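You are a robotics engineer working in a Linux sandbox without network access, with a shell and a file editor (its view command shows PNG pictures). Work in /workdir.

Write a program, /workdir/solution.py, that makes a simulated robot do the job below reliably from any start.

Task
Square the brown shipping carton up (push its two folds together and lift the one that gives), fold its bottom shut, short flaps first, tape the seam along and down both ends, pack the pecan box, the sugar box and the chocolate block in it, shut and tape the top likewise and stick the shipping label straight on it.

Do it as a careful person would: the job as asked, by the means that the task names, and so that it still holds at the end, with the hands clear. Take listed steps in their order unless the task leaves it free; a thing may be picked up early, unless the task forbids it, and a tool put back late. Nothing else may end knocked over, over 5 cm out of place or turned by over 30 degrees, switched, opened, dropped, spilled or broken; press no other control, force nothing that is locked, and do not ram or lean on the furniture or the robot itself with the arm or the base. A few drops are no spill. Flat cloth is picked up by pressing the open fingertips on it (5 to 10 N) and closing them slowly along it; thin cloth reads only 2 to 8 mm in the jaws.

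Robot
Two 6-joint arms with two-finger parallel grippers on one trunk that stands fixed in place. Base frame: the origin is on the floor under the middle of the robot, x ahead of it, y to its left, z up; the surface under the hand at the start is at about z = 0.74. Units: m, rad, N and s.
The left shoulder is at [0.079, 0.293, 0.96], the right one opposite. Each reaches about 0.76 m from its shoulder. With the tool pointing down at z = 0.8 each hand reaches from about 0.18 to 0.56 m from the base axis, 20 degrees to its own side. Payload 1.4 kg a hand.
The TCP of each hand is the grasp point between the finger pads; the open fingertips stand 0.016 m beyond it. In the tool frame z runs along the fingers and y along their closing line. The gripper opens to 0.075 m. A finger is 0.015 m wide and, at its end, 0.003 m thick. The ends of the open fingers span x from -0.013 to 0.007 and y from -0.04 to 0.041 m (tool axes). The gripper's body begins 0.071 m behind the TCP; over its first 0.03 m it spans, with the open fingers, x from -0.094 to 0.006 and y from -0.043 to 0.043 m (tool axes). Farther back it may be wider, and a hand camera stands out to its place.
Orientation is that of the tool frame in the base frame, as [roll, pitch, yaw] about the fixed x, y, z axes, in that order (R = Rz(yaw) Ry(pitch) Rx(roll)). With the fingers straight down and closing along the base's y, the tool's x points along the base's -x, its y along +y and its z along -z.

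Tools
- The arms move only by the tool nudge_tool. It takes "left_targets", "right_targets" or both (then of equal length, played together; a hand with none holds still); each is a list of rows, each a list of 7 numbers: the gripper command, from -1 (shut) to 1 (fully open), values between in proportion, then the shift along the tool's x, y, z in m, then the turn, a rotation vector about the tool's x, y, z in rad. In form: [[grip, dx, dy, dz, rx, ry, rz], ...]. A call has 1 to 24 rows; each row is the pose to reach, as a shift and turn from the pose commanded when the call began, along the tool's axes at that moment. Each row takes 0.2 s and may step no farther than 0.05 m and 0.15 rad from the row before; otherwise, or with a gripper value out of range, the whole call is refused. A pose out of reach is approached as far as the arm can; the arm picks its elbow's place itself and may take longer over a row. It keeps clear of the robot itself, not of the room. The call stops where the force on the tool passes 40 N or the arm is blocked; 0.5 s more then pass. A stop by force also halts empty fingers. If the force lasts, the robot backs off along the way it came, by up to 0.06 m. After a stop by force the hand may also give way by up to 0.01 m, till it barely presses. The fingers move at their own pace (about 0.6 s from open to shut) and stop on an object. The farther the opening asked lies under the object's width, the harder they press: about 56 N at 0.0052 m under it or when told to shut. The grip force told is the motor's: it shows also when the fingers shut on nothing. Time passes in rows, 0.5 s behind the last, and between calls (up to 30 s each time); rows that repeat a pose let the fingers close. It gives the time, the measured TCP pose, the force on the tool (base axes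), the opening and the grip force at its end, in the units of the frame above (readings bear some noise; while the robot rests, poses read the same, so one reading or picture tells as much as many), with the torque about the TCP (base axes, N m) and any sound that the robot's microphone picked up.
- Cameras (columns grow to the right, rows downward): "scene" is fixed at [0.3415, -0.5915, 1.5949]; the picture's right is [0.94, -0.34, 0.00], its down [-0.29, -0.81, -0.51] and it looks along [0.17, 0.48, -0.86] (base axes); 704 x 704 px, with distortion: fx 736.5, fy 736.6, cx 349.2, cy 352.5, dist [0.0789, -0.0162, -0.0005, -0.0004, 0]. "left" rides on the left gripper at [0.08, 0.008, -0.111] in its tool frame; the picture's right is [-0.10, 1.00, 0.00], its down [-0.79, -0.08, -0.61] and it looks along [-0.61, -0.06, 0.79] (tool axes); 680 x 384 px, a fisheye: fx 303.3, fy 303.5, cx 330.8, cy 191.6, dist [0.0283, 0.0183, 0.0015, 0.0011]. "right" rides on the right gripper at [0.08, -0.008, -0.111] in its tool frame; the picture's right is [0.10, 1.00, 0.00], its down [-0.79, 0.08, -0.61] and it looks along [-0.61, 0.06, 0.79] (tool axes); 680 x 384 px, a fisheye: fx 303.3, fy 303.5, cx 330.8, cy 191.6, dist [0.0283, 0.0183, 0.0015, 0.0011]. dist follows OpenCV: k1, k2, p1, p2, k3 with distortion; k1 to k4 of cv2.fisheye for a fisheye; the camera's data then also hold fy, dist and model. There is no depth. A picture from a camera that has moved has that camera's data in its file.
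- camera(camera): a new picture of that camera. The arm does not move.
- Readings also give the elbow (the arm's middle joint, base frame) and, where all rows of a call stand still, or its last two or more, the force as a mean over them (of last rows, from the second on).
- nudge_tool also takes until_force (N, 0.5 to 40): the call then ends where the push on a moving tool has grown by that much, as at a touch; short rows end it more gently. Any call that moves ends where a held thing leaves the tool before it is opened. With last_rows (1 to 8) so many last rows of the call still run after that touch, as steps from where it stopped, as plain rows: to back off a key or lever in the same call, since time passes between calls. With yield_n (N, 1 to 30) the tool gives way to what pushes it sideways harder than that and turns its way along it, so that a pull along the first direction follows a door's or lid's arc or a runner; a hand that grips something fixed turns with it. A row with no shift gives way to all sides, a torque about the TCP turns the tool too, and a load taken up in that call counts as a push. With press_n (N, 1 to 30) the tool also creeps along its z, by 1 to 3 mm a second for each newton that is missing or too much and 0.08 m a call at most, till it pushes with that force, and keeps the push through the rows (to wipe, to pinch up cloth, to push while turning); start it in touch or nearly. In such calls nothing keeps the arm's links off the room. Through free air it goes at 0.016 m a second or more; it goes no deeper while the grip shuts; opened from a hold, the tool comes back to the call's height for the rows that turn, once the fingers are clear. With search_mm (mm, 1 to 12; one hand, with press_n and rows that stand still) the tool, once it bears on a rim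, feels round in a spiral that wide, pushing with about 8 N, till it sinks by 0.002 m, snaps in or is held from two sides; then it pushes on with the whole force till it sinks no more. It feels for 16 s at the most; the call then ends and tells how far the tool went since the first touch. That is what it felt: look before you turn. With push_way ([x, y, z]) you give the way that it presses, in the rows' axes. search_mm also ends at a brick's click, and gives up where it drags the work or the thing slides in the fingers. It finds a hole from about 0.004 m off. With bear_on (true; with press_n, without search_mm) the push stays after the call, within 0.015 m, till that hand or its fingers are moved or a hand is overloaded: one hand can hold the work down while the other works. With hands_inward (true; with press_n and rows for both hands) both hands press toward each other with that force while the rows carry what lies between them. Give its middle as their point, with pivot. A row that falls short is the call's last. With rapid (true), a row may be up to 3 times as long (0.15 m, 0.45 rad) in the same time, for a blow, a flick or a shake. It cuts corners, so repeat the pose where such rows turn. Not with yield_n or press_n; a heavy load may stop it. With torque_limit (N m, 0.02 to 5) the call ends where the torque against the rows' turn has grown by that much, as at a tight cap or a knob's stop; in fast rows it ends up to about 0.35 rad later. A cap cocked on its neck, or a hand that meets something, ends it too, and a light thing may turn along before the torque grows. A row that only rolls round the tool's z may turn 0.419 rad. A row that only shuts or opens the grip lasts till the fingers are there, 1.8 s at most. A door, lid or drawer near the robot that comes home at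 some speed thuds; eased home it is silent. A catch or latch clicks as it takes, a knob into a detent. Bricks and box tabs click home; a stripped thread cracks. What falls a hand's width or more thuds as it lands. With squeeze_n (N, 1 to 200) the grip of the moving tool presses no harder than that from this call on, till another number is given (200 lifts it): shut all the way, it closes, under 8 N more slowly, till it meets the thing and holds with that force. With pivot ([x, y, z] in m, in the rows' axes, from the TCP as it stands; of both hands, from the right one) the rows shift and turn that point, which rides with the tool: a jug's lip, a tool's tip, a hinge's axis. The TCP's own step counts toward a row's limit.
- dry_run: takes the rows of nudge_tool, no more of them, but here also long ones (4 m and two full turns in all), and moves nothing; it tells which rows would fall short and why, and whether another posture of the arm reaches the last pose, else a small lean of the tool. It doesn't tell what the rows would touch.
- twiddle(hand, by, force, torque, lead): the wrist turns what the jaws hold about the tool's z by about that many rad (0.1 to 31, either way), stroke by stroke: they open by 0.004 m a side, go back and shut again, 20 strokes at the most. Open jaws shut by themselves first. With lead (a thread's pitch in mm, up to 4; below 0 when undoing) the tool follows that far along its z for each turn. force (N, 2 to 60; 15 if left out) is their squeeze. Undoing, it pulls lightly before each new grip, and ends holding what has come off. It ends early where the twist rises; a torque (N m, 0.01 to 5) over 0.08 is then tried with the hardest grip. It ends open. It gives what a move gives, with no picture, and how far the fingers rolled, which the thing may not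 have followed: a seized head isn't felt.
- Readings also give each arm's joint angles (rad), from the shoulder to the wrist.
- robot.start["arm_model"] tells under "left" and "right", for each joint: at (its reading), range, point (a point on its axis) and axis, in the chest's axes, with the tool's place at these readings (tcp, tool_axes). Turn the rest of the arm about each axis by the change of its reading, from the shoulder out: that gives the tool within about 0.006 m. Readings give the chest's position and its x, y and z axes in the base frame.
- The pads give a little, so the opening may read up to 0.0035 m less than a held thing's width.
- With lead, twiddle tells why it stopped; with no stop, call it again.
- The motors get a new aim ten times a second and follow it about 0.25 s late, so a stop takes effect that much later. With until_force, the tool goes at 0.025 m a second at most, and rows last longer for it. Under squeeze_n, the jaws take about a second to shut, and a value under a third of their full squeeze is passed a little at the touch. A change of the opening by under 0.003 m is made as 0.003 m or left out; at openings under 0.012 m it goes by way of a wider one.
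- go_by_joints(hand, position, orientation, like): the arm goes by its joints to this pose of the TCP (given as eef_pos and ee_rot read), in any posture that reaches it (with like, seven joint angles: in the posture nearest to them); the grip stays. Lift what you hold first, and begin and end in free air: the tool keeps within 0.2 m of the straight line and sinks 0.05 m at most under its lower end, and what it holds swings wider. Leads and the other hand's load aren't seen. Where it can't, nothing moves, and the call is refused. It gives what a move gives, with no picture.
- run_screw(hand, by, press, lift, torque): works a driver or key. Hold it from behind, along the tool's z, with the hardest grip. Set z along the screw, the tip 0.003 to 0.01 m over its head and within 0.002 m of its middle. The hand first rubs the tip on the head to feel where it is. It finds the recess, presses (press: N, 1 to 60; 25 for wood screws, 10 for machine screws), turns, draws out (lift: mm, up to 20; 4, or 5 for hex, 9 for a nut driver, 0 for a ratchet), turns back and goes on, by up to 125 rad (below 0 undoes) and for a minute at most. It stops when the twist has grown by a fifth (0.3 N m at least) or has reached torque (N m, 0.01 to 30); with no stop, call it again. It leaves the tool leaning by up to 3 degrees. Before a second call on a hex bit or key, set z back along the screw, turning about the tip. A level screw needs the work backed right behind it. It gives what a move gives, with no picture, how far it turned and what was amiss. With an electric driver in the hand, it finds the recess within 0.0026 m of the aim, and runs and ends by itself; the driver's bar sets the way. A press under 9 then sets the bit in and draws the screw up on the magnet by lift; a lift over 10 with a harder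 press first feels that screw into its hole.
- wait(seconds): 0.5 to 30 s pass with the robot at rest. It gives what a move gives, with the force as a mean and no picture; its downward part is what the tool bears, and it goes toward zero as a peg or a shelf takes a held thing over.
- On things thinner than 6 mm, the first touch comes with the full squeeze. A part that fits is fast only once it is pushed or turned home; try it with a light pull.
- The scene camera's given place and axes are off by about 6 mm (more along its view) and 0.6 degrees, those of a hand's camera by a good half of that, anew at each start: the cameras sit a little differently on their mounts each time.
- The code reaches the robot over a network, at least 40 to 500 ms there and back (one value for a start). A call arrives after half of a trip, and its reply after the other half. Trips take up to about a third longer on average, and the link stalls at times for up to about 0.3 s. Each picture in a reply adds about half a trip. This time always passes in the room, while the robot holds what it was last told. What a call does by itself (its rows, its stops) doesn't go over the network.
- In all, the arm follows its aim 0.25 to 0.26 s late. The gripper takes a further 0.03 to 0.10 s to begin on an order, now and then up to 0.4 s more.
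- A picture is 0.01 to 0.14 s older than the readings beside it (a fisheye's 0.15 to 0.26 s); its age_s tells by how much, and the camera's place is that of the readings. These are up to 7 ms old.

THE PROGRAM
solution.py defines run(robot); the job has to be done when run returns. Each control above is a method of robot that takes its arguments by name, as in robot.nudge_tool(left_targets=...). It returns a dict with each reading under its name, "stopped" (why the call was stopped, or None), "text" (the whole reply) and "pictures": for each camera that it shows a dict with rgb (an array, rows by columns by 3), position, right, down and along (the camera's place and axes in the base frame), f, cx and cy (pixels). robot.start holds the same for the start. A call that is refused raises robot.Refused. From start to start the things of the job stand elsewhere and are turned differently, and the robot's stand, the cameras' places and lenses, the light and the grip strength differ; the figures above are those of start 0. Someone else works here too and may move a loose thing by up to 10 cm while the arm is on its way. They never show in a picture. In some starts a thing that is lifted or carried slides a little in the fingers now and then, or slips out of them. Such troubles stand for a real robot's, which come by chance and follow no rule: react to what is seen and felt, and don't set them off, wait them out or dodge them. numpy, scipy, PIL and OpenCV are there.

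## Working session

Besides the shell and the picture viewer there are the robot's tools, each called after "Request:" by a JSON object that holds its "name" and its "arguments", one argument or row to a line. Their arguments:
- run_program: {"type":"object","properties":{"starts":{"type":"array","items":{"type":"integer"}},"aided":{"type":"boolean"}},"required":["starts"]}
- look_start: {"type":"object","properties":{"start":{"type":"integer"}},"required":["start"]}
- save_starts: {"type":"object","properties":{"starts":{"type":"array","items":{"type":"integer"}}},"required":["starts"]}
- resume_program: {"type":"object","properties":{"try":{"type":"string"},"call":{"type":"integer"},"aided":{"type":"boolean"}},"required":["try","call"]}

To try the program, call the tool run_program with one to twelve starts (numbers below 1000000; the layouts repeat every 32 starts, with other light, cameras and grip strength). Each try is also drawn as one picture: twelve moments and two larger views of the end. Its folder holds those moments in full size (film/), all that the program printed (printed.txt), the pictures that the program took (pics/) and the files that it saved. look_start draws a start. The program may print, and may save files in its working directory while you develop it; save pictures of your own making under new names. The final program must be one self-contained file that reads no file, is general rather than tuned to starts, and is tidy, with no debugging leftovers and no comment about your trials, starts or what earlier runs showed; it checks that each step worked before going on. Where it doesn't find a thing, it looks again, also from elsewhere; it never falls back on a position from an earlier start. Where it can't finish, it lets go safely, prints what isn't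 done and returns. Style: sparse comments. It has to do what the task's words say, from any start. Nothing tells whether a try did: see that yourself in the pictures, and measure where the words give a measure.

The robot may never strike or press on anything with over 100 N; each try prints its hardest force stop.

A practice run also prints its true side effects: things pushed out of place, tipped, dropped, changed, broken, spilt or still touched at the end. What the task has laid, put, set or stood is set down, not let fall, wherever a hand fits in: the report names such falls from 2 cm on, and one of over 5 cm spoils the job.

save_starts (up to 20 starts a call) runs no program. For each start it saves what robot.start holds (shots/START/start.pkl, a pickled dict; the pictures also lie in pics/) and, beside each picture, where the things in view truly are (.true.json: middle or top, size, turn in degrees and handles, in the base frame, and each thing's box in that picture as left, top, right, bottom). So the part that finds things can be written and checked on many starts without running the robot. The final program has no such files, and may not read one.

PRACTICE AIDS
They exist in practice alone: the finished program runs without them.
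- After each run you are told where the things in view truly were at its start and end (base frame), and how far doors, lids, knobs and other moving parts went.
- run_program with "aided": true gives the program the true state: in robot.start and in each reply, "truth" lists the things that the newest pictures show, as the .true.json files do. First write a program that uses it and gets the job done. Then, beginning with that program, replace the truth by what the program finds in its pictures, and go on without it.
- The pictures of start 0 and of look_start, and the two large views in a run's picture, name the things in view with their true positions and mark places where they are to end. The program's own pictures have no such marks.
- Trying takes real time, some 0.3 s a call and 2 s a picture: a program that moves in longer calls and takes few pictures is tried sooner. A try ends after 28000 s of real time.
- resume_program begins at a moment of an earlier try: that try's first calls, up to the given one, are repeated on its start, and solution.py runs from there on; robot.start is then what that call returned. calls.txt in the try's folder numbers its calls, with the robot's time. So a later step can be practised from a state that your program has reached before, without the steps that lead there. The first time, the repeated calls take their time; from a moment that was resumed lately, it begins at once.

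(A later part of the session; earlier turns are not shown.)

```bash
cd /workdir; cat src/d_body.py
```

```text
# ---------------------------------------------------------------- moving

EMPTY = np.zeros((0, 4))
FRICTION = vec(0.3, 0.5, 0.5, 0.06, 0.04, 0.04)
JOINT_REACH = vec(0.45, 0.45, 0.35, 0.25, 0.2, 0.1)


class Slipped(Trouble):
    """What a hand held has left it."""


def margin(h, poses):
    return min(ik(h, *pose)[1] for pose in poses)


def find_way(q0, q1, room, want):
    """Joint angles by which to pass from q0 to q1 so that room(q) stays over want, or over what the ends have."""
    ends = [(q, room(q) - 0.003) for q in (q0, q1)]

    def span(a, b):
        return norm((a - b) * JOINT_REACH)

    def free(a, b):
        n = int(span(a, b) / 0.015) + 1
        between = (a + (b - a) * i / n for i in sorted(range(1, n + 1), key=lambda i: -(i & -i)))
        return all(room(q) > min(want, *(gap + 0.15 * span(q, end) for end, gap in ends)) for q in between)

    if free(q0, q1):
        return [q1]
    rng, trees = np.random.default_rng(0), [[[q0]], [[q1]]]
    for turn in range(1500):
        this, that = trees[turn % 2], trees[1 - turn % 2]
        aim = np.clip(q0 + (q1 - q0) * rng.random() + rng.normal(size=6) * 0.45, LOW + 0.15, HIGH - 0.15)
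        branch = min(this, key=lambda way: span(way[-1], aim))
        q = branch[-1] + (aim - branch[-1]) * min(1, rng.choice([0.04, 0.15]) / span(branch[-1], aim))
        if q[2] < 0.45 or not free(branch[-1], q):
            continue
        this.append(branch + [q])
        rest = min(that, key=lambda way: span(way[-1], q))
        if free(q, rest[-1]):
            way, short, i = (this[-1] + rest[::-1])[::1 - 2 * (turn % 2)], [], 0
            while i < len(way) - 1:
                i = next(j for j in range(len(way) - 1, i, -1) if j == i + 1 or free(way[i], way[j]))
                short.append(way[i])
            return short
    return None


class Body:
    """Moves the arms in true poses, round what is known to be in the way."""

    def __init__(self, robot):
        self.robot, self.rig, self.reply, self.heard = robot, Rig(), robot.start, ''
        self.sent = {h: self.read(h) for h in SIDE}
        self.opening = {h: self.width(h) for h in SIDE}
        self.load = dict.fromkeys(SIDE, EMPTY)
        self.world = {'table': [box([0.77, 0, TABLE - 0.05], [1.2, 2, 0.1])]}

    def read(self, h):
        return vec(*self.reply[h + '_eef_pos']), Rotation.from_euler('xyz', self.reply[h + '_ee_rot']).as_matrix()

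    def pose(self, h):
        return fk(h, self.rig.joints(h, self.read(h)))

    def aim(self, h):
        return fk(h, self.rig.joints(h, self.sent[h]))

    def tip(self, h, at=TIP):
        p, R = self.pose(h)
        return p + R @ at

    def width(self, h):
        return self.reply[h + '_width']

    def push(self, h, point, *known):
        """The force that the arm exerts at this point, from how far its joints trail their aim."""
        q = ik(h, *self.read(h))[0]
        spare = (ik(h, *self.sent[h])[0] - q) * STIFFNESS - sum(torques(h, q, *load) for load in known)
        return np.linalg.lstsq(np.column_stack([torques(h, q, point, e) / FRICTION for e in np.eye(3)]), spare / FRICTION, rcond=None)[0]

    def wait(self, seconds):
        self.reply = self.robot.wait(seconds=seconds)

    def rows(self, ways, step, turn):
        """The poses of both hands in steps, as the robot has to read them."""
        rows, at = {h: [] for h in ways}, {h: self.aim(h) for h in ways}
        for i in range(max(map(len, ways.values()))):
            to = {h: way[min(i, len(way) - 1)] for h, way in ways.items()}
            spin = {h: logr(to[h][1] @ at[h][1].T) for h in ways}
            n = int(max(max(norm(to[h][0] - at[h][0]) / step, norm(spin[h]) / turn) for h in ways) - 1e-6) + 1
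            for h, (p, R) in at.items():
                poses = [(p + (to[h][0] - p) * t, rotv(spin[h] * t) @ R) for t in np.arange(1, n + 1) / n]
                if margin(h, poses) < -0.12:
                    raise Trouble(f'the {h} hand cannot reach {to[h][0].round(2)}')
                rows[h] += [self.rig.reading(h, pose) for pose in poses]
            at = to
        return rows

    def move(self, ways, step=0.015, turn=0.1, opening=None, **options):
        """Takes each hand through its list of poses; the jaws go to their new opening along the way."""
        rows, before = self.rows(ways, step, turn), dict(self.opening)
        total = max(map(len, rows.values()))
        for part in np.array_split(np.arange(total), -(-total // 24)):
            targets = {}
            for h in ways:
                (p, R), widths = self.sent[h], np.linspace(before[h], (opening or before).get(h, before[h]), total + 1)[1:]
                targets[h + '_targets'] = [vec(np.clip(widths[i] / 0.0375 - 1, -1, 1), *R.T @ (rows[h][i][0] - p),
                                               *logr(R.T @ rows[h][i][1])).tolist() for i in part]
                self.opening[h] = widths[part[-1]]
            self.reply = self.robot.nudge_tool(**targets, **options)
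            self.heard += str(self.reply.get('heard') or '')
            self.sent.update({h: rows[h][part[-1]] for h in ways})
            why = self.reply['stopped'] or next((text for key, text in self.reply.items() if 'out of reach' in key), None)
            if why:
                idle = {h: [self.aim(h)] for h in SIDE if h not in ways and self.reply['stopped']}
                self.sent = {h: self.read(h) if h in ways or h in idle else self.sent[h] for h in SIDE}
                if any(norm(self.aim(h)[0] - way[0][0]) > 0.01 for h, way in idle.items()):
                    self.move({**{h: [self.aim(h)] for h in ways}, **idle})
                raise (Slipped if 'left the tool' in str(why) else Trouble)(why)

    def go(self, h, *poses, opening=None, **options):
        self.move({h: poses}, opening=None if opening is None else {h: opening}, **options)

    def jaws(self, h, opening, **options):
        self.go(h, self.aim(h), opening=opening, **options)

    def settle(self, h, pose):
        """Goes to a pose through free air, and makes up for most of what the joints' friction leaves."""
        self.go(h, pose)
        p, R = self.pose(h)
        self.go(h, (pose[0] + 0.7 * np.clip(pose[0] - p, -0.008, 0.008), pose[1]))

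    def shape(self, h, width=None):
        return np.vstack([hand_balls(self.width(h) if width is None else width), self.load[h]])

    def boxes(self, *but):
        return [b for name, boxes in self.world.items() if name not in but for b in boxes]

    def room(self, h, but=(), width=None, alone=False):
        """A function of the joint angles: how far this arm stays from everything else."""
        hand, boxes, o = self.shape(h, width), self.boxes(*but), OTHER[h]
        other = arm_balls(o, ik(o, *self.pose(o))[0], self.shape(o))

        def gap(q):
            B = arm_balls(h, q, hand)
            return min((distance(boxes, B[:, :3]) - B[:, 3]).min(), 1 if alone else apart(B, other),
                       (distance(TRUNK, B[:len(hand), :3]) - B[:len(hand), 3]).min())
        return gap

    def ease(self, h, poses, but=(), width=None):
        """One figure, in m, for how well poses keep off things and off the joints' limits."""
        solved = [ik(h, *pose) for pose in poses]
        least = 0.1 * (min(m for _, m in solved) - 0.03)
        if least < 0:
            return least - 0.05
        room = self.room(h, but, width, alone=True)
        return min(least, *(room(q) for q, _ in solved))

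    def travel(self, h, pose, opening=None):
        """Takes a hand to a pose by a free way."""
        if opening is not None and abs(opening - self.opening[h]) > 0.003:
            self.jaws(h, opening)
        q0, (q1, spare), room = ik(h, *self.aim(h))[0], ik(h, *pose), self.room(h)
        if norm((q1 - q0) * JOINT_REACH) < 0.002:
            return
        way = spare > 0 and (find_way(q0, q1, room, 0.03) or find_way(q0, q1, room, 0.01))
        if not way:
            raise Trouble(f'the {h} hand has no free way to {pose[0].round(2)}')
        poses = [self.aim(h)]
        for a, b in zip([q0] + way, way):
            fine = [fk(h, q) for q in np.linspace(a, b, int(np.abs(b - a).max() / 0.01) + 2)]
            for this, (p, R) in zip(fine, fine[1:]):
                if norm(p - poses[-1][0]) > 0.04 or norm(logr(R @ poses[-1][1].T)) > 0.135:
                    poses.append(this)
            poses.append(fine[-1])
        self.go(h, *poses[1:], step=0.045, turn=0.14)
        if norm(self.pose(h)[0] - pose[0]) > (0.04 if len(self.load[h]) else 0.016):
            self.sent[h] = self.read(h)
            self.go(h, pose)
            if norm(self.pose(h)[0] - pose[0]) > 0.04:
                raise Trouble(f'the {h} hand does not get to {pose[0].round(2)}')

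    def withdraw(self, h, by=0.05, opening=None):
        """Lets off the push and backs the hand away along its fingers."""
        if opening is not None:
            self.go(h, self.pose(h))
            self.jaws(h, opening)
        pose = self.pose(h)
        self.go(h, next((back(pose, d) for d in (by, by / 2) if margin(h, [back(pose, d)]) > 0), pose), step=0.02)
```

```bash
cd /workdir; cat src/e_look.py
```

```text
# ---------------------------------------------------------------- looking

EYE = vec(0.08, 0, -0.111)
WHERE = {'flat carton': ((0.45, 0, 0), (0.2, 0.22, 60)), 'leaflet': ((0.72, 0, 0), (0.2, 0.3, 35)),
         'label': ((0.57, 0.3, 0), (0.22, 0.25, 60)), 'tape gun': ((0.5, -0.3, 0), (0.25, 0.32, 180)),
         'pecan box': ((0.43, 0.2, 0), (0.27, 0.38, 100)), 'chocolate block': ((0.43, 0.2, 0), (0.27, 0.38, 100)),
         'sugar box': ((0.43, -0.2, 0), (0.27, 0.38, 100))}
ROUND_TRIP = (70, 35, 0.5, 0), (70, 35, 0.42, -50), (20, 50, 0.34, -50), (20, 50, 0.34, 0), (45, 35, 0.42, 50), (70, 50, 0.34, 50)


def around(h, target, bearing, rise, far, spin=0):
    """The pose in which the hand's camera has the target in the free half of its picture."""
    d = Rz(-SIDE[h] * bearing) @ Ry(rise) @ X
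    R = frame(d, -Z) @ Rz(SIDE[h] * spin) @ Ry(25.6)
    return target - far * d - R @ EYE, R


class Looker(Body):
    """Finds the things with the cameras."""

    def __init__(self, robot):
        super().__init__(robot)
        self.places, self.carton = {}, None

    def shoot(self, name):
        picture = self.robot.camera(camera=name)['pictures'][name]
        return View(name, picture, {h: self.read(h) for h in SIDE}, {h: self.shape(h) for h in SIDE}, self.rig)

    def vantage(self, h, target, far, attempt):
        """A pose within reach that shows the target; each attempt prefers another side."""
        want = vec(*((65, 35), (25, 45), (95, 30), (0, 60))[attempt % 4], far * 300)
        options = itertools.product(range(-45, 121, 15), (20, 35, 45, 60, 75), far * vec(0.7, 0.85, 1, 1.2) * 300)
        room = self.room(h)
        for bearing, rise, reach in sorted(options, key=lambda option: norm((option - want) * (0.6, 1, 1))):
            pose = around(h, target, bearing, rise, reach / 300)
            q, spare = ik(h, *pose)
            if spare > 0.15 and room(q) > 0.04:
                return pose
        raise Trouble(f'the {h} hand has no place to look from')

    def watch(self, target, hands=SIDE, far=0.45, attempt=0):
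        for h in sorted(hands, key=lambda h: -SIDE[h] * self.pose(h)[0][1], reverse=True):
            self.travel(h, self.vantage(h, target, far, attempt))
        return [self.shoot(name) for name in ('scene', *hands)]

    def note(self, name, place):
        self.places[name], self.world[name] = place, stood(KINDS[name].solid, place)

    def match(self, name, views, guess):
        """The thing's place if the views show it near the guess."""
        place, share, length = fit(views, on_table(KINDS[name].edges), guess, vec(0.02, 0.02, 12), self.boxes(name, 'table', 'unknown'),
                                   (16, 10, 6, 4, 3), 0.008)
        self.log_match(name, guess, place, share, length)  # DEV
        if share > {'leaflet': 0.4, 'tape gun': 0.5}.get(name, 0.6) and share * length > 0.12:
            self.note(name, place)
            return place
        return None

    def seek(self, name, views):
        if name in self.places and (place := self.match(name, views, self.places[name])) is not None:
            return place
        guess = search(views, KINDS[name].patches, *WHERE[name])
        return next((p for turn in (0, 30, -30) if (p := self.match(name, views, guess + turn * Z)) is not None), None)

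    def find(self, name, hands, views=()):
        """Looks for a thing, from ever other places, and gives (x, y, yaw)."""
        for attempt in range(-bool(views), 4):
            if attempt >= 0:
                about = self.places[name] if name in self.places and attempt < 2 else WHERE[name][0]
                views = self.watch(vec(*about[:2], TABLE + 0.03), hands, 0.45 if len(hands) > 1 else 0.36, attempt)
            place = self.seek(name, views)
            if place is not None:
                return place
        raise Trouble(f'the {name} is not to be seen')

    def calibrate(self):
        """Looks at the flat carton from many postures, and learns from that what the readings are off by."""
        self.world['unknown'] = [box([0.5, 0, TABLE], [0.5, 1.1, 0.16]), box([0.75, 0, 0.87], [0.2, 0.7, 0.27])]
        middle, kind = vec(0.44, 0, TABLE + 0.02), KINDS['flat carton']
        for h in SIDE:
            self.travel(h, around(h, middle, *ROUND_TRIP[0]), 0.075)
        for _ in range(3):
            views = [self.shoot(name) for name in ('scene', *SIDE)]
            for h, s in SIDE.items():
                low = [(vec(x, s * y, z), Rz(-s * yaw) @ Ry(-pitch) @ DOWN)
                       for x, y, z, yaw, pitch in ((0.42, 0.15, 0.88, 0, 20), (0.45, 0.05, 0.89, 75, 15), (0.38, 0.1, 0.9, 30, 45))]
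                for pose in [around(h, middle, *view) for view in ROUND_TRIP[1:]] + low:
                    self.travel(h, pose)
                    views.append(self.shoot(h))
                self.travel(h, around(h, middle, *ROUND_TRIP[0]))
            guess = search(views[:3], kind.patches, *WHERE['flat carton'])
            place, share, _ = fit(views, on_table(kind.edges), guess, vec(0.05, 0.05, 10), reach=(40, 30, 20, 12, 6, 4, 3), rig=self.rig)
            self.log_match('flat carton', guess, place, share, 0)  # DEV
            if share > 0.75:
                self.note('flat carton', place)
                for name in list(WHERE)[1:]:
                    self.find(name, ['left' if WHERE[name][0][1] > 0 else 'right'], views)
                del self.world['unknown']
                return
            self.rig.error[:] = 0
        raise Trouble('the flat carton is not to be seen')

    def expect(self, k):
        self.carton, self.world['carton'] = k, k.plates()

    def match_carton(self, views, k, skew=3.0, flaps=4.0, spread=(0.13, 0.13, 35)):
        """The carton that the views show near k, and the share of its outline that they bear out."""
        guess = k.place
        if spread:
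            guess = search(views, {'card': k.put(vec(0, 0, 0)).plates()}, guess, spread, 500)

        def shaped(v):
            return k._replace(skew=v[3], upper=tuple(v[4:8])).put(v[:3])

        def shape(v):
            return {'warm': shaped(v)._replace(lower=tuple(v[8:])).plates()}

        doubt = np.r_[0.02, 0.02, 10, skew, np.broadcast_to(flaps, 4), [0.1 if angle else 4 for angle in k.lower]]
        values, share, length = fit(views, shape, np.r_[guess, k.skew, k.upper, k.lower], doubt, self.boxes('carton', 'table'), (20, 12, 8, 5, 3))
        self.log_carton(guess, shaped(values), share, length)  # DEV
        return shaped(values), share * min(1, length / 0.3)

    def see_carton(self, *expected, hands=SIDE, **doubts):
        """Looks at the carton, and gives the index of the expected state that fits it best."""
        for attempt in range(3):
            views = self.watch(self.carton.c, hands, attempt=attempt)
            fits = []
            for k in expected:
                fits.append(self.match_carton(views, k, **doubts))
                if fits[-1][1] > 0.75:
                    break
            best = max(range(len(fits)), key=lambda i: fits[i][1])
            if fits[best][1] > 0.55:
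                self.expect(fits[best][0])
                return best
        raise Trouble('the carton is not as expected')
```

```bash
cd /workdir; cat src/f_fold.py
```

```text
# ---------------------------------------------------------------- folding

FLAT_PLACE, TUCK_PLACE, SEAM_PLACE, ROLL_PLACE = vec(0.42, 0.02, 0), vec(0.41, -0.04, 10), vec(0.45, 0, 68), vec(0.47, 0, 76)
PAD, ASTRIDE = vec(0.007, 0, 0.016), 0.045
SQUEEZE = (14, 18, 24, 30, 38, 46, 55, 65, 75, 85, 95), (26, 23, 20, 18, 16, 15, 13, 11.5, 10, 9, 8.5)


def between(a, b, n):
    return np.linspace(a, b, n)


def near(place, centre, reach=0.08, step=0.02):
    """Places round this one, those nearest to the centre first."""
    ticks = np.arange(-reach, reach + 1e-6, step)
    return sorted((place + vec(x, y, 0) for x in ticks for y in ticks), key=lambda p: norm(p[:2] - centre[:2]))


def fingertip(h, place, point, tilt, force=(0, 0, 0)):
    """Shut fingers at a point given about the flat carton's middle."""
    G = Rz(place[2])
    return touch(h, vec(*place[:2], TABLE) + G @ point, G @ Rx(-SIDE[h] * tilt) @ Ry(-20) @ DOWN, G @ force)


def folds(angle):
    """Where the left fold is to be, and with it the right one, once the walls have opened by this angle."""
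    left = vec(0, 0.19 - WIDTH * (1 - cos(min(angle, 90))) * ramp(angle, 10, 30), CARD)
    return left, left + vec(0, -LENGTH - WIDTH * cos(angle), WIDTH * sin(angle))


def squeeze(place, angle, force=0.0, off=0.0, up=0.0):
    """Both hands' poses on the two folds."""
    (A, C), late = folds(angle), ramp(angle, 20, 35)
    d, rise = unit(A - C), np.interp(angle, [0, 11], [0, -0.008])
    return {'left': fingertip('left', place, A + vec(0, 0.008 - 0.004 * late + off, up - 0.0055 + 0.008 * late),
                              np.interp(angle, [20, 55, 105], [7, 15, 57]),
                              vec(0, -force * d[1], -min(force, 2) * (1 - late) - 0.7 * force * d[2] * late)),
            'right': fingertip('right', place, C + vec(0, np.interp(angle, [20, 90], [0, -0.004]) - off, up + rise),
                               np.interp(angle, [20, 90], [7, -15]), force * d)}


def overbend(place, angle, force):
    slant = np.interp(angle, [105, 135], [22, 5])
    return fingertip('right', place, folds(angle)[1] - vec(0, 0.006, 0.006), -20, force * vec(0, sin(slant), -cos(slant)))


def pinch(k, name, angle, along, lean, roll):
    """The jaws across a flap; lean turns the fingers in the flap's plane."""
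    hinge, d, n = k.flap(name, angle)
    side = k.v if name in SIDE else k.u
    z = side * sin(lean) - d * cos(lean)
    return hinge + 0.057 * d + along * side, frame(z, cross(roll * n, z))


def poke(k, h, angle, force=0.0, off=0.0):
    """Shut fingers on this hand's short flap."""
    hinge, d, n = k.flap(h, angle)
    R = k.R @ Ry(-15) @ Rx(-SIDE[h] * np.interp(angle, [30, 100], [35, 22])) @ DOWN
    return touch(h, hinge + 0.055 * d + (0.004 + off) * n - 0.02 * k.v, R, -force * n)


def tuck(k, h, angle, force=0.0, off=0.0):
    """Likewise, but turned to reach down into the carton."""
    hinge, d, n = k.flap(h, angle)
    s, Q, lean = SIDE[h], k.R @ Ry(-8), np.interp(angle, [50, 135], [38, 25])
    z = Q @ vec(0, -s * sin(lean), -cos(lean))
    return touch(h, hinge + 0.043 * d + (0.002 + off) * n + 0.01 * k.v, frame(z, cross(s * Q @ X, z)), -force * n, PAD)


def shove(k, h, angle, r, force=0.0, off=0.0, side=0.0, u=0.065, tilt=None):
    """Shut fingers on this hand's long flap, r from its hinge, with the seam running toward the robot."""
    s = SIDE[h]
    hinge, d, n = k.flap('far' if h == 'left' else 'near', angle)
    R = k.R @ Rz(-90) @ Rx(-s * (tilt or np.interp(angle, [30, 90], [45, 30]))) @ Ry(-20) @ DOWN
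    return touch(h, hinge + r * d + (0.004 + off) * n + u * k.u, R, -force * n - s * side * k.v)


def astride(k, force=0.0, off=0.0, up=0.0):
    """The left fingers on both sides of their long flap: one backs it, the other holds the near short flap down."""
    point = k.at(WIDTH / 2 + CARD + off, 0.075 + 1.6 * max(0, up - 0.015), up - 0.008)
    return touch('left', point, k.R @ Rz(-90) @ Rx(-5) @ Ry(-53) @ DOWN, -force * k.v - 2 * (up == 0) * Z, TIP + ASTRIDE / 2 * Y)


def span(k, v, u, force, z=0.002):
    """The left hand's fingertips on the shut flaps; its jaws open across the seam."""
    return touch('left', k.at(v, u, z), k.R @ Rz(-90) @ Ry(-35) @ DOWN, -force * Z, PAD)


def clasp(h, place, angle, clear=0.0, force=0.0, off=0.0):
    """Level fingers on a long wall: the left tip is a pivot, and the open right jaws roll the carton about it."""
    k = carton(place, Rx(angle), SHUT, OPEN)
    slant, lean = (14, 31) if h == 'left' else (angle + 48, np.interp(angle, [0, 30, 90], [11, 7, 4]))
    n, T = SIDE[h] * k.v, Rz(place[2] - 90) @ Ry(slant)
    z = T[:, 0] * sin(lean) - n * cos(lean)
    point = k.c + clear * Z + (WIDTH / 2 + CARD + 0.002 + off) * n + 0.035 * k.u + 0.01 * k.R[:, 2]
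    return touch(h, point, frame(z, cross(-T[:, 2], z)), 0.5 * (clear > 0) * Z - force * n)


class Folder(Looker):
    """Handles the carton."""

    def both(self, pose, *steps, **options):
        """Moves both hands through pose(hand, *step)."""
        self.move({h: [pose(h, *step) for step in steps] for h in SIDE}, **options)

    def spot(self, place, points):
        """The place nearest to this one at which these points about it keep off the other things."""
        others = self.boxes('table', 'carton', 'flat carton')
        P = points @ Rz(place[2]).T
        return max(near(place, place, 0.06, 0.01),
                   key=lambda p: 8 * min(0.015, distance(others, P + vec(*p[:2], 0)).min()) - norm((p - place) * (1.5, 1, 0)))

    def carton_spot(self, place, *extra):
        ring = [vec(0.14 * cos(a), 0.14 * sin(a), z) for a in range(0, 360, 10) for z in (TABLE + 0.01, FEEDER_TOP)]
        return self.spot(place, np.vstack([ring, *extra]))

    def flat_spot(self, now):
        """Where to square the carton: near the usual place, with room for it and for both hands."""
        P, others = lattice(KINDS['flat carton'].solid, 0.02), self.boxes('table', 'flat carton')

        def gap(place):
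            return distance(others, P @ Rz(place[2]).T + vec(*place[:2], 0)).min()

        def worth(place):
            steps = [squeeze(place, 0, 0, 0.02), squeeze(place, 0, 0, 0.02, 0.06), *(squeeze(place, a, 12) for a in (30, 60, 95))]
            hands = min(self.ease(h, [step[h] for step in steps], ('table', 'flat carton'), 0) for h in SIDE)
            return min(0.012, hands, 0.007 + gap(place), 0.012 + min(map(gap, between(now, place, 5))))

        def cost(place):
            return norm((place - FLAT_PLACE) * (1.5, 1, 0.004))

        options = sorted((p + turn * Z for p in near(FLAT_PLACE, FLAT_PLACE, 0.1) for turn in (0, -10, 10, -20, 20)), key=cost)
        best, most = now, worth(now) - 0.04 * cost(now) + 0.001
        for place in options:
            if 0.012 - 0.04 * cost(place) > most and gap(place) > 0 and (value := worth(place) - 0.04 * cost(place)) > most:
                best, most = place, value
        return best

    def drag_flat(self):
        """Slides the flat carton under two fingertips to where it can be squared."""
        def tip(h, place, down, ahead=np.zeros(3), up=0.0):
            point = vec(-0.02, SIDE[h] * 0.11, 0.011 + up)
            return fingertip(h, place, point, 10, Rz(-place[2]) @ ahead - down * Z)

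        place = self.places['flat carton']
        for _ in range(3):
            goal = self.flat_spot(place)
            self.say('flat', place, '->', goal)  # DEV
            if norm((goal - place) * (1, 1, 0.002)) < 0.012:
                break
            for h in SIDE:
                self.travel(h, tip(h, place, 0, up=0.05), 0)
            way = {h: tip(h, goal, 0)[0] - tip(h, place, 0)[0] for h in SIDE}
            self.both(tip, (place, 0), (place, 8))
            self.move({h: [tip(h, p, 8, 3 * unit(way[h])) for p in between(place, goal, 5)] for h in SIDE}, step=0.012)
            self.move({h: [self.pose(h), back(self.pose(h), 0.05)] for h in SIDE})
            place = self.find('flat carton', SIDE)
        return place

    def square(self):
        if self.carton is None:
            place, angle = self.drag_flat(), 0
        else:
            angle = 90 + self.carton.skew
            place = self.carton.place + Rz(self.carton.place[2]) @ Y * (LENGTH / 2 + WIDTH / 2 * cos(angle) - folds(angle)[0][1])

        def hands(h, *step):
            return squeeze(place, *step)[h]

        for h in SIDE:
            self.travel(h, hands(h, angle, 0, 0.018, 0.06), 0)
        self.both(hands, (angle, 0, 0.018), (angle, 0, 0.018))
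        self.both(hands, (angle, 3), step=0.008)
        self.peek('contact')  # DEV
        if angle < 11:
            for force in (10, 17, 22, 26, 28):
                self.both(hands, (11, force))
            self.peek('pressed')  # DEV
        for a, force in zip(*SQUEEZE):
            if a > angle:
                self.both(hands, (a, force))
                if a in (30, 55, 75, 95): self.peek(a)  # DEV
        self.world.pop('flat carton', None)
        self.expect(carton(place + Rz(place[2]) @ Y * -0.06, LYING, OPEN, OPEN))
        self.go('right', overbend(place, 105, 10))
        self.withdraw('left', 0.1)
        self.peek('alone')  # DEV
        self.go('right', *(overbend(place, a, 10) for a in (115, 125, 137)))
        self.wait(15)
        self.peek('over')  # DEV
        self.go('right', *(overbend(place, a, force) for a, force in ((110, 5), (90, 0), (75, -1), (60, -2))))
        self.withdraw('right')
        self.see_squared()

    def see_squared(self):
        k = self.carton
        try:
            self.see_carton(*(k._replace(skew=skew).put(k.place) for skew in (0, -25, -50)), skew=12)
        except Trouble:
            self.carton = None
            del self.world['carton']
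            self.find('flat carton', SIDE)
        if self.carton is None or abs(self.carton.skew) > 14:
            raise Trouble('the carton is not square')

    def lug(self, h, poses):
        """Pinches a flap at the first pose, and takes the carton through the others."""
        self.travel(h, back(poses[0], 0.055), 0.05)
        self.go(h, poses[0])
        self.jaws(h, 0, squeeze_n=200)
        if not 0.001 < self.width(h) < 0.008:
            raise Trouble('no flap came between the fingers')
        self.go(h, *poses[1:])
        self.peek('lugged')  # DEV
        self.withdraw(h, 0.06, 0.05)

    def best_grasp(self, options):
        """Of (handicap, hand, poses) the hand and the poses that suit the arm best."""
        ranked = sorted(options, key=lambda o: o[0] - min(0.35, margin(o[1], [back(o[2][0], 0.055), *o[2], back(o[2][-1], 0.03)])))
        for _, h, poses in ranked[:12]:
            if self.ease(h, [back(poses[0], 0.055), *poses], ('carton', 'table'), 0.03) > 0.004:
                return h, poses
        return ranked[0][1:]

    def swivel(self, place):
        """Drags the standing carton by a long flap to a place, unless it is there."""
        for _ in range(3):
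            k = self.carton
            if norm((k.place - place) * (1, 1, 0.003)) < 0.025:
                return
            way = [k.put(p) for p in between(k.place, place, 5)]
            self.lug(*self.best_grasp(
                (0.005 * abs(flex) + abs(along) + 0.001 * abs(lean), h, [pinch(s, name, flex, along, lean, roll) for s in way])
                for h, name, along, lean, flex, roll in itertools.product(
                    SIDE, ('near', 'far'), (-0.05, 0, 0.05), (-40, -20, 0, 20, 40), (0, -12), (1, -1))))
            self.expect(way[-1])
            self.see_carton(way[-1], k)

    def stand_up(self):
        """Lifts the lying carton by its uppermost bottom flap, and sets it down on its top flaps."""
        k = self.carton._replace(skew=0.0)
        goal = self.carton_spot(TUCK_PLACE)

        def way(s, lean, swing, dip, flex):
            places = [k.place + (goal - k.place) * vec(t, t, 0) + ramp(t, 0.3, 1) * (s * swing - k.place[2]) * Z for t in between(0, 1, 8)]
            steps = [(k.put(p, Ry(84 * t - 84), 0.018), -7) for p, t in zip(places, between(0, 1, 8))]
            steps += [(k.put(places[-1], STANDING, -0.002), 0), (k.put(goal, STANDING), flex)]
            first = pinch(k, 'far', 0, 0, -s * lean, s)[0], pinch(k, 'far', -dip, 0, -s * lean, s)[1]
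            return [first, *(pinch(c, 'far', angle, 0, -s * lean, s) for c, angle in steps)]

        options = [(0.002 * abs(lean - 35) + 0.002 * abs(s * swing - goal[2]) + 0.004 * (dip + flex), h, way(s, lean, swing, dip, flex))
                   for (h, s), lean, swing, dip, flex in itertools.product(SIDE.items(), (30, 40, 50), (10, 20, 30), (15, 25), (0, 8))]
        self.lug(*self.best_grasp(options))
        self.expect(k.put(goal, STANDING))
        if self.see_carton(self.carton, k, skew=6) != 0:
            raise Trouble('the carton still lies on its side')

    def fold_short(self):
        """Folds both short flaps in, so far that they stay level once they have sprung back."""
        self.swivel(self.carton_spot(TUCK_PLACE))
        k = self.carton
        if min(k.upper[:2]) < 35:
            for h in SIDE:
                self.travel(h, poke(k, h, 0, off=0.03), 0)
            self.both(partial(poke, k), (5, 1), (10, 2), (20, 3), (35, 4), (65, 4), (95, 4), step=0.012)
            self.wait(3)
            self.peek('poked')  # DEV
            self.both(partial(poke, k), (70,), (45, 0, 0.01), (20, 0, 0.04))
            self.expect(k._replace(upper=(50, 50, 0, 0), skew=0.0))
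            self.see_carton(self.carton, flaps=(15, 15, 3, 3))
            k = self.carton
        for h in SIDE:
            self.travel(h, tuck(k, h, 45, off=0.035), 0)
        self.both(partial(tuck, k), (50,), (90, 4), (115, 5), (138, 6), step=0.012)
        angles = dict.fromkeys(SIDE, 138)
        for _ in range(3):
            for h in SIDE:
                hinge, d, n = k.flap(h, 150)
                tip = self.tip(h, PAD) - hinge
                angles[h] = min(165, angles[h] + 0.8 * deg(np.arctan2(tip @ n - 0.002, tip @ d)))
            self.move({h: [tuck(k, h, angles[h], 6)] for h in SIDE}, step=0.008)
        self.wait(15)
        self.peek('tucked %d %d' % tuple(angles.values()))  # DEV
        self.both(partial(tuck, k), (110,), (80,), (50, 0, 0.03))
        self.expect(k._replace(upper=TUCKED))
        self.see_carton(self.carton, k._replace(upper=OPEN), flaps=(10, 10, 3, 3))
        if min(self.carton.upper[:2]) < 65:
            raise Trouble('a short flap has not stayed down')

    def fold_long(self):
        """Folds the long flaps down one by one, each against the other hand, and lets them spring half open."""
        k, angles = self.carton, vec(0, 10, 22, 35, 50, 70, 90)
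        levers = np.interp(angles, [35, 70], [0.052, 0.06])
        forces = np.minimum(0.024 * angles, 0.5) / levers + 4 * (angles == 90)
        across = forces * cos(angles)

        def fold(h, counter):
            self.move({h: [shove(k, h, *step) for step in zip(angles, levers, forces)], OTHER[h]: counter}, step=0.01)
            self.peek('down')  # DEV
            if max((self.tip(h) - k.at(SIDE[h] * 0.03, 0, 0)) @ way for way in (SIDE[h] * k.v, Z)) > 0.02:
                raise Trouble('a long flap does not go down')

        self.travel('left', astride(k, off=0.02, up=0.05), ASTRIDE)
        self.go('left', astride(k, off=0.02, up=0.025), astride(k, off=0.01))
        self.travel('right', shove(k, 'right', 0, 0.052, off=0.03), 0)
        self.peek('astride')  # DEV
        fold('right', [astride(k, force) for force in across])
        self.go('left', astride(k, off=0.02), astride(k, off=0.02, up=0.05))
        self.expect(k._replace(upper=(90, 90, 90, 0)))
        self.travel('left', shove(k, 'left', 0, 0.052, off=0.03), 0)
        fold('left', [shove(k, 'right', 90, 0.06, 10 + 0.8 * force, side=0.7 * force) for force in across])
        self.wait(12)
        self.both(partial(shove, k), (70, 0.06), (45, 0.06, 0, 0.015))
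        self.expect(k._replace(upper=AJAR))
        self.see_carton(self.carton, k, flaps=(1, 1, 10, 10))

    def roll_on_end(self):
        """Lifts the carton between both hands, and rolls it forward by a quarter turn."""
        k, force = self.carton, 7
        goal = self.carton_spot(ROLL_PLACE)
        for h, opening in (('left', 0), ('right', 0.068)):
            self.travel(h, clasp(h, k.place, 0, off=0.03), opening)
        self.both(clasp, (k.place, 0), (k.place, 0, 0, force), (goal, 0, 0.008, force), step=0.01, turn=0.06)
        self.both(clasp, *((goal, angle, 0.012, force) for angle in between(7.5, 90, 12)), step=0.012, turn=0.07)
        self.peek('rolled')  # DEV
        self.both(clasp, (goal, 90, -0.004, force), (goal, 90, -0.002), (goal, 90, 0, 0, 0.03), step=0.008)
        self.expect(carton(goal - vec(0.02, 0, 0), ON_END, OPEN, SHUT))
        self.see_carton(self.carton, k.put(goal))

    def roll_upright(self):
        """Lifts the carton by its uppermost top flap, so that it swings upright."""
        k = self.carton
        goal = self.carton_spot(TUCK_PLACE)

        def way(lean):
            steps = [(k.put(k.place + (goal - k.place) * vec(t, t, ramp(t, 0.3, 1)), Rx(90 * t - 90), 0.015), 18 * t) for t in between(0, 1, 7)]
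            steps += [(k.put(goal, STANDING), 8), (k.put(goal, STANDING, -0.001), 0)]
            return [pinch(k, 'right', 0, 0, lean, -1),
                    *(loaded('right', *pinch(s, 'right', a, 0, lean, -1), (s.c, 1.2 * Z)) for s, a in steps)]

        self.lug(*self.best_grasp([(0.004 * abs(lean - 22), 'right', way(lean)) for lean in (12, 22, 32)]))
        self.expect(k.put(goal, STANDING))
        self.see_carton(self.carton, k)

    def turn_over(self):
        if self.carton.lower == OPEN:
            self.roll_on_end()
        if self.carton.lower == SHUT and self.carton.R[2, 2] < 0.5:
            self.roll_upright()
        if self.carton.lower == OPEN or self.carton.R[2, 2] < 0.5:
            raise Trouble('the carton is not upright')
```

```bash
cd /workdir; cat src/g_tape.py src/h_pack.py src/i_label.py src/x_job.py
```

```text
# ---------------------------------------------------------------- taping

END, RIM = LENGTH / 2 + CARD + 0.012, 0.0135
GUN = gun()


def gun_grip(flipped, lean, along):
    """The tool's pose on the handle, in the gun's frame."""
    return vec(along, -0.017, 0.001), frame(vec(sin(lean), 0, -cos(lean)), X if flipped else -X)


TURNING_GRIP, TAPING_GRIP = gun_grip(False, 20, -0.072), gun_grip(True, 10, -0.056)


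def holding(grip, g, G, force=np.zeros(3), weight=GUN_WEIGHT):
    """The command that holds the gun at (g, G) while its roller pushes with this force."""
    return loaded('right', g + G @ grip[0], G @ grip[1], (g + G @ ROLLER, force), (g + G @ GUN_MIDDLE, weight * Z))


def over_table(grip, place, up=0.0, weight=0.0):
    return holding(grip, vec(*place[:2], GUN_HEIGHT + up), Rz(place[2]), weight=weight)


def about_roll(a, b, t):
    """A place of the gun between two others, on a way that keeps its roll on a line."""
    ra, rb, yaw = vec(*a[:2], 0) + Rz(a[2]) @ ROLL, vec(*b[:2], 0) + Rz(b[2]) @ ROLL, a[2] + wrap(b[2] - a[2]) * t
    return ra + (rb - ra) * t - Rz(yaw) @ ROLL + yaw * Z


def gun_axes(k, tilt):
    return frame(-k.v, -k.u * cos(tilt) - Z * sin(tilt))


def carried(grip, B):
    return np.column_stack([(B[:, :3] - grip[0]) @ grip[1], B[:, 3]])


GUN_BALLS = np.vstack([balls([-0.145, -0.017, 0], [-0.03, -0.017, 0], 7, 0.02), balls([0.08, -0.02, 0], ROLLER, 3, 0.028),
                       [[*(ROLL + Rz(a) @ X * 0.03), 0.029] for a in range(0, 360, 45)]])


class Stroke:
    """Steers the gun's roller in the carton's frame, and learns on the way how the arm falls short."""

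    def __init__(self, body, k, grip):
        self.body, self.k, self.grip, self.shift, self.spin = body, k, grip, np.zeros(3), np.zeros(3)

    def pose(self, u, z, tilt, along=0.0, up=0.0):
        G = rotv(self.spin) @ gun_axes(self.k, tilt)
        return holding(self.grip, self.k.at(*(vec(0, u, z) + self.shift)) - G @ ROLLER, G, along * self.k.u + up * Z)

    def to(self, u, z, tilt, along=0.0, up=0.0, free=(1, 1, 1)):
        """Goes there, pushing along the seam and upward; free tells in which directions nothing bears on the roller."""
        self.body.go('right', self.pose(u, z, tilt, along, up), step=0.012, turn=0.06)
        p, R = self.body.pose('right')
        G = R @ self.grip[1].T
        at = self.k.R.T @ (p + G @ (ROLLER - self.grip[0]) - self.k.at(0, 0, 0))
        self.shift = np.clip(self.shift + 0.5 * (vec(0, u, z) - at) * free, -0.015, 0.015)
        self.spin = np.clip(self.spin + 0.5 * logr(gun_axes(self.k, tilt) @ G.T), -0.05, 0.05)
        self.body.log_stroke(self, (u, z, tilt, along, up), at, p - G @ self.grip[0], G)  # DEV
        return at


class Taper(Folder):
    """Works the tape gun."""

    def gun_rest(self, now):
        """Where the gun can be laid down and taken up in the taping grip."""
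        P = lattice(KINDS['tape gun'].solid, 0.02)
        others, work = self.boxes('table', 'tape gun'), [box([0.44, -0.01, TABLE], [0.32, 0.32, 0.2])]
        roll = vec(*self.home[:2], 0) + Rz(self.home[2]) @ ROLL

        def gap(boxes, place):
            return distance(boxes, P @ Rz(place[2]).T + vec(*place[:2], 0)).min()

        def worth(place):
            way = [about_roll(now, place, t) for t in (0.25, 0.5, 0.75, 1)]
            poses = [over_table(TAPING_GRIP, place, up) for up in (0, 0.08)] + [over_table(TURNING_GRIP, place, up) for up in (0, 0.06)]
            return min(0.015, self.ease('right', poses, ('table', 'tape gun'), 0.05), *(gap(others, p) + 0.005 for p in way))

        options = [(0.03 * norm(p - roll) + 0.0001 * abs(yaw - 75), p - Rz(yaw) @ ROLL + yaw * Z)
                   for p in near(roll, roll, 0.12, 0.03) for yaw in (60, 75, 90)]
        best, most = None, -np.inf
        for cost, place in sorted(((cost - 0.1 * min(0, gap(work, p)), p) for cost, p in options), key=lambda o: o[0]):
            if 0.015 - cost > most and (value := worth(place) - cost) > most:
                best, most = place, value
        self.say('gun rest', now, best, most)  # DEV
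        return best

    def close_in(self, h, name, grasp, opening, width, squeeze_n):
        """Looks once more from just over a thing, and grips it at grasp(place); False if it was not there."""
        place = self.places[name]
        self.travel(h, back(grasp(place), 0.06), opening)
        seen = self.match(name, [self.shoot(h)], place)
        if seen is None or norm((seen - place) * (1, 1, 0.001)) > 0.02:
            return False
        self.settle(h, back(grasp(seen), 0.05))
        self.go(h, (grasp(seen)[0] + self.aim(h)[0] - back(grasp(seen), 0.05)[0], grasp(seen)[1]))
        self.jaws(h, 0, squeeze_n=squeeze_n)
        self.peek('gripped %s %.4f' % (name, self.width(h)), h)  # DEV
        if abs(self.width(h) + 0.001 - width) < 0.005:
            return True
        self.withdraw(h, 0.06, opening)
        return False

    def grip_gun(self, grip):
        return self.close_in('right', 'tape gun', partial(over_table, grip), 0.056, 0.022, 200)

    def can_grip(self, grip, place):
        return self.ease('right', [over_table(grip, place, up) for up in (0, 0.06)], ('table', 'tape gun'), 0.05)

    def let_gun_go(self, grip, place):
        self.go('right', over_table(grip, place, 0.004, GUN_WEIGHT), over_table(grip, place, -0.002), step=0.01)
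        self.load['right'] = EMPTY
        self.note('tape gun', place)
        self.withdraw('right', 0.07, 0.056)

    def shift_gun(self, goal):
        """Takes the gun to another place on the table, just clear of it."""
        now = self.places['tape gun']
        grip = max((TURNING_GRIP, TAPING_GRIP), key=lambda grip: self.can_grip(grip, now))
        if self.grip_gun(grip):
            way = [about_roll(self.places['tape gun'], goal, t) for t in between(0, 1, 9)]
            way = way[:1] + list(itertools.takewhile(lambda p: margin('right', [over_table(grip, p, 0.01)]) > 0.05, way[1:]))
            self.go('right', *(over_table(grip, p, 0.008, GUN_WEIGHT) for p in way))
            self.let_gun_go(grip, way[-1])

    def lose(self, h):
        self.load[h] = EMPTY
        self.jaws(h, 0.06)

    def take_gun(self, pose):
        """Picks the gun up, brings it to pose(grip), and gives the grip in which it is found to sit."""
        for _ in range(8):
            place = self.find('tape gun', ['right'])
            try:
                if self.can_grip(TAPING_GRIP, place) < 0.005:
                    self.shift_gun(self.gun_rest(place))
                elif self.grip_gun(TAPING_GRIP):
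                    self.rest = self.places['tape gun']
                    del self.world['tape gun']
                    self.load['right'] = carried(TAPING_GRIP, GUN_BALLS)
                    self.go('right', over_table(TAPING_GRIP, self.rest, 0.08, GUN_WEIGHT))
                    self.travel('right', pose(TAPING_GRIP))
                    grip = self.gun_in_hand(TAPING_GRIP)
                    if norm(logr(grip[1] @ TAPING_GRIP[1].T)) < rad(12):
                        return grip
                    self.lay_gun(grip)
            except Slipped:
                self.lose('right')
        raise Trouble('the tape gun cannot be picked up')

    def gun_in_hand(self, grip):
        p, R = self.pose('right')

        def slid(v):
            return grip[0] + vec(v[0], v[1], v[2]), Ry(v[3]) @ grip[1]

        def shape(v):
            G = R @ slid(v)[1].T
            return {colour: placed(boxes, p - G @ slid(v)[0], G) for colour, boxes in GUN.edges.items()}

        values, share, length = fit([self.shoot('right')], shape, np.zeros(4), vec(0.008, 0.001, 0.003, 4), reach=(30, 20, 10, 5, 3), step=0.008)
        self.say('in hand', values, share, length)  # DEV
        return slid(values) if share > 0.4 else grip

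    def lay_gun(self, grip):
        try:
            self.travel('right', over_table(grip, self.rest, 0.06, GUN_WEIGHT))
            self.let_gun_go(grip, self.rest)
        except Slipped:
            self.lose('right')

    def tape(self):
        """Runs a strip up the far end, along the seam and down the near end, and cuts it."""
        k, wall, top = self.carton, (1, 0, 1), (1, 1, 0)
        grip = self.take_gun(lambda grip: Stroke(self, k, grip).pose(-END - 0.025, 0.02, 85))
        self.travel('left', span(k, 0, 0.03, 0, 0.065), 0.075)
        self.go('left', span(k, 0, 0.03, 0, 0.03), span(k, 0, 0.03, 15), step=0.008)
        self.peek('spanned')  # DEV
        self.expect(k._replace(upper=SHUT))
        self.heard, stroke = '', Stroke(self, k, grip)
        for u, z in ((-END - 0.025, 0.02), (-END - 0.02, -0.05), (-END - 0.015, -0.05)):
            stroke.to(u, z, 85)
            self.peek_gun(k, 'left')  # DEV
        for z, force, up in ((-0.05, 2, 0), (-0.05, 6, 0), (-0.03, 6, 0.7), (-0.012, 6, 0.7), (-0.005, 1, 0.7)):
            stroke.to(-END, z, 85, force, up, wall)
            if force == 6 and not up: self.peek_gun(k)  # DEV
        stroke.to(-END, RIM + 0.009, 85, 0.3, 0.7, (1, 0, 0))
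        if stroke.to(-0.103, RIM + 0.006, 85, 0.7, 0.5)[1] < -0.11:
            stroke.to(-0.1, RIM + 0.012, 85, 0.7, 0.5)
        for u, force in ((-0.103, 2), (-0.103, 6), (-0.09, 6)):
            stroke.to(u, RIM, 85, 0.6, -force, top)
        self.go('left', span(k, 0, 0.04, 0, 0.015))
        self.go('left', span(k, 0.05, 0.06, 0, 0.03), opening=0)
        self.go('left', *(shove(k, 'left', 90, 0.025, force, off, u=0.02, tilt=40) for force, off in ((0, 0.02), (15, 0))))
        for u in between(-0.07, 0.1, 6):
            stroke.to(u, RIM, np.interp(u, [-0.095, 0.1], [80, 42]), 0.7, -6, top)
        self.peek_gun(k)  # DEV
        stroke.to(0.11, RIM, 40, 0.7, -1, top)
        stroke.to(END + 0.01, RIM, 40, 0.7, -0.3, (1, 0, 0))
        stroke.to(END + 0.008, -0.012, 40, 0.5, -0.7)
        for z, force in ((-0.012, 2), (-0.012, 6), (-0.03, 6), (-0.05, 6)):
            stroke.to(END, z, 40, -force, -0.6, wall)
        self.peek_gun(k)  # DEV
        for tilt in range(45, 71, 5):
            stroke.to(END - 0.004, -0.05, tilt, -4, -0.5, wall)
            if 'snap' in self.heard:
                break
        for u, z in ((END + 0.02, -0.05), (END + 0.04, -0.04), (END + 0.04, 0.05)):
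            stroke.to(u, z, tilt)
        self.lay_gun(grip)
        self.go('left', shove(k, 'left', 90, 0.025, 0, 0.05, u=0.02, tilt=40))

    def seal(self):
        far_side = lattice([box([0, -0.2, self.carton.at(0, 0, 0.055)[2]], [0.06, 0.12, 0.11])], 0.03)
        if min(self.carton.upper[2:]) < 40:
            self.swivel(self.carton_spot(SEAM_PLACE, far_side))
            self.checkpoint('swivelled')  # DEV
            self.fold_long()
        self.checkpoint('held')  # DEV
        self.tape()
        self.see_carton(self.carton, flaps=(1, 1, 10, 10))
        if min(self.carton.upper[2:]) < 75:
            raise Trouble('the tape does not hold the flaps')
        self.expect(self.carton._replace(upper=SHUT))

    def return_gun(self):
        for _ in range(6):
            place = self.find('tape gun', ['right'])
            if norm(place[:2] - self.home[:2]) < 0.02 and abs(wrap(place[2] - self.home[2])) < 12:
                return
            try:
                self.shift_gun(self.home)
            except Slipped:
                self.lose('right')
        raise Trouble('the tape gun is not back in its place')


# ---------------------------------------------------------------- packing

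class Stowage(NamedTuple):
    """Which hand packs a thing, where in the carton, and how it holds and leans it."""
    hand: str
    v: float
    u: float
    along: float
    tilt: float
    lean: float


STOWAGE = {'pecan box': Stowage('left', 0.05, 0.012, -0.03, 12, 14),
           'sugar box': Stowage('right', -0.025, 0.052, 0.018, 20, 0),
           'chocolate block': Stowage('left', -0.025, -0.054, 0.02, 20, 0)}


def goods_grip(name):
    """The tool's pose in the frame of the thing, whose x points to the camera's side."""
    s = STOWAGE[name]
    return vec(s.along, 0, GOODS[name][2] / 2 - 0.004), frame(vec(-sin(s.tilt), 0, -cos(s.tilt)), X)


def goods_grasp(name, place, up=0.0):
    (p, R), G = goods_grip(name), Rz(place[2])
    return vec(*place[:2], TABLE + GOODS[name][2] / 2 + up) + G @ p, G @ R


def stow(k, name, up, weight=0.0):
    """The command that holds a thing this high over its place in the carton."""
    s, size, (p, R) = STOWAGE[name], GOODS[name], goods_grip(name)
    extra = ramp(up, 0.08, 0.19) * (22 - s.tilt)
    lean = s.lean or 8 * ramp(up, 0.12, 0.2)
    G = k.R @ Ry(-lean) @ Rz(90 * SIDE[s.hand]) @ Ry(extra)
    c = k.at(s.v * (1 - 0.5 * ramp(up, 0.02, 0.1)), s.u - SIDE[s.hand] * 0.001 * extra, 0)
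    c[2] = TABLE + 2 * CARD + size[2] / 2 + size[1] / 2 * sin(lean) + up
    return loaded(s.hand, c + G @ p, G @ R, (c, weight * Z))


class Packer(Taper):
    """Puts the goods into the carton."""

    def grasp_for(self, name, place):
        """How much room the better of the two grips on a thing has, and the thing's place for that grip."""
        h, size = STOWAGE[name].hand, GOODS[name]
        rim = lattice(stood([box([0, 0, FEEDER_TOP], size * (1, 1, 0))], place), 0.02)
        overhead = distance(self.world['label'], rim).min() - 0.008
        return max(((min(overhead, self.ease(h, [back(goods_grasp(name, p), d) for d in (0, 0.03, 0.06)] + [goods_grasp(name, p, 0.07)],
                                             (name, 'table'), size[1] + 0.016) - 0.005), p)
                    for p in (place, place + 180 * Z)), key=lambda option: option[0])

    def drag_free(self, name, place):
        """Slides a thing under a fingertip, roughly along its length, to where it can be gripped."""
        h, others = STOWAGE[name].hand, self.boxes(name, 'table')
        P = lattice(stood(KINDS[name].solid, place), 0.02)

        def worth(shift):
            gaps = [distance(others, P + t * shift).min() + 0.012 - 0.008 * t for t in (0.3, 0.6, 1)]
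            edge = place[0] + shift[0] - min(0.36, self.nearest)
            return min(0.012, edge, *gaps, self.grasp_for(name, place + shift)[0]) - 0.02 * norm(shift)

        shift = max((Rz(place[2] + turn + half) @ X * far for turn in (-35, -15, 0, 15, 35) for half in (0, 180) for far in (0.03, 0.05, 0.07, 0.1)), key=worth)
        start = vec(*place[:2], TABLE + GOODS[name][2])

        def way(R):
            return [touch(h, start + 0.04 * Z, R), touch(h, start, R, -7 * Z), touch(h, start + shift, R, 3 * unit(shift) - 7 * Z),
                    touch(h, start + shift, R), touch(h, start + shift + 0.04 * Z, R)]

        poses = max((way(Rz(yaw) @ Ry(-pitch) @ DOWN) for yaw in range(-120, 121, 30) for pitch in (0, 15, 30)),
                    key=lambda poses: self.ease(h, poses, (name, 'table'), 0))
        self.say('drag', name, shift, worth(shift), self.ease(h, poses, (name, 'table'), 0))  # DEV
        self.travel(h, poses[0], 0)
        if self.match(name, [self.shoot(h)], place) is not None and norm(self.places[name][:2] - place[:2]) < 0.015:
            self.go(h, *poses[1:], step=0.01)
            self.note(name, place + shift)

    def fetch(self, name):
        """Brings a thing over the carton."""
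        h, size = STOWAGE[name].hand, GOODS[name]
        for attempt in range(8):
            room, self.places[name] = self.grasp_for(name, self.find(name, [h]))
            self.say('fetch', name, room, self.places[name])  # DEV
            if room < -0.002 * attempt:
                self.drag_free(name, self.places[name])
            elif self.close_in(h, name, partial(goods_grasp, name), size[1] + 0.018, size[1], 40):
                del self.world[name]
                self.load[h] = carried(goods_grip(name), balls(X * (0.02 - size[0] / 2), X * (size[0] / 2 - 0.02), 4, 0.034))
                try:
                    self.go(h, goods_grasp(name, self.places[name], 0.07))
                    return self.travel(h, stow(self.carton, name, 0.21, 2))
                except Slipped:
                    self.lose(h)
        raise Trouble(f'the {name} cannot be picked up')

    def pack(self, name):
        h, size = STOWAGE[name].hand, GOODS[name]
        self.swivel(self.carton_spot(TUCK_PLACE))
        self.fetch(name)
        k = self.carton
        self.go(h, *(stow(k, name, up, 2) for up in between(0.19, 0.02, 8)), step=0.02)
        self.go(h, stow(k, name, -0.006), step=0.008)
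        self.say('down', self.pose(h)[0] - stow(k, name, 0)[0])  # DEV
        self.peek('down', h)  # DEV
        self.go(h, self.pose(h))
        self.jaws(h, size[1] + 0.008)
        self.load[h], (p, R) = EMPTY, self.pose(h)
        self.go(h, (p + 0.03 * k.R @ Ry(-STOWAGE[name].lean) @ Z, R), *(stow(k, name, up) for up in (0.1, 0.15, 0.19)), step=0.02)
        self.peek('out', h)  # DEV
        self.see_carton(k)


# ---------------------------------------------------------------- labelling

BITE, LABEL_V = 0.014, -0.035


def nip(point, yaw, pitch, swing, roll):
    """The jaws one over the other with their tips at the point, and the label running from there along yaw."""
    R = Rz(yaw) @ Ry(pitch) @ Rz(swing) @ frame(X, roll * Y)
    return point - R @ TIP, R


def at_feeder(place, grip, out=0.0, up=0.0):
    return nip(vec(*place[:2], FEEDER_TOP + up) + Rz(place[2]) @ X * (BITE - LABEL[0] / 2 - out), place[2], *grip)


def over_top(k, grip, up, out=0.0):
    return nip(k.at(LABEL_V, LABEL[0] / 2 - BITE + out, CARD / 2 + up), heading(-k.u), *grip)


def dab(k, u, force=0.0, up=0.0, v=0.0):
    """The right fingertips on the label, coming from the carton's right."""
    return touch('right', k.at(LABEL_V + v, u, CARD / 2 + up), k.R @ Ry(-22) @ DOWN, -force * Z)


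class Labeller(Packer):
    """Sticks the label on."""


# ---------------------------------------------------------------- the job

class Job(Packer):

    def survey(self):
        self.calibrate()
        self.home = self.places['tape gun']
        self.nearest = min(self.places[name][0] for name in GOODS)

    def steps(self):
        return [('find the things', self.survey),
                ('square the carton up', self.square),
                ('stand it bottom up', self.stand_up),
                ("fold the bottom's short flaps", self.fold_short),
                ('shut and tape the bottom', self.seal),
                ('turn the carton over', self.turn_over),
                *((f'pack the {name}', partial(self.pack, name)) for name in GOODS),
                ("fold the top's short flaps", self.fold_short),
                ('shut and tape the top', self.seal),
                ('put the tape gun back', self.return_gun)]

    def let_go(self):
        for h in SIDE:
            with suppress(Trouble):
                self.load[h] = EMPTY
                self.withdraw(h, 0.06, max(self.opening[h], self.width(h) + 0.015) if self.width(h) > 0.001 else 0)

    def work(self):
        steps = self.steps()
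        for i, (name, step) in enumerate(steps):
            if self.skip(i): continue  # DEV
            for attempt in range(3):
                try:
                    step()
                    break
                except Trouble as trouble:
                    print(f'{name}: {trouble}')
                    self.failed(name, trouble)  # DEV
                    self.let_go()
            else:
                print('Not done:', '; '.join(name for name, _ in steps[i:]))
                return


def run(robot):
    return develop(robot)  # DEV
    Job(robot).work()
```

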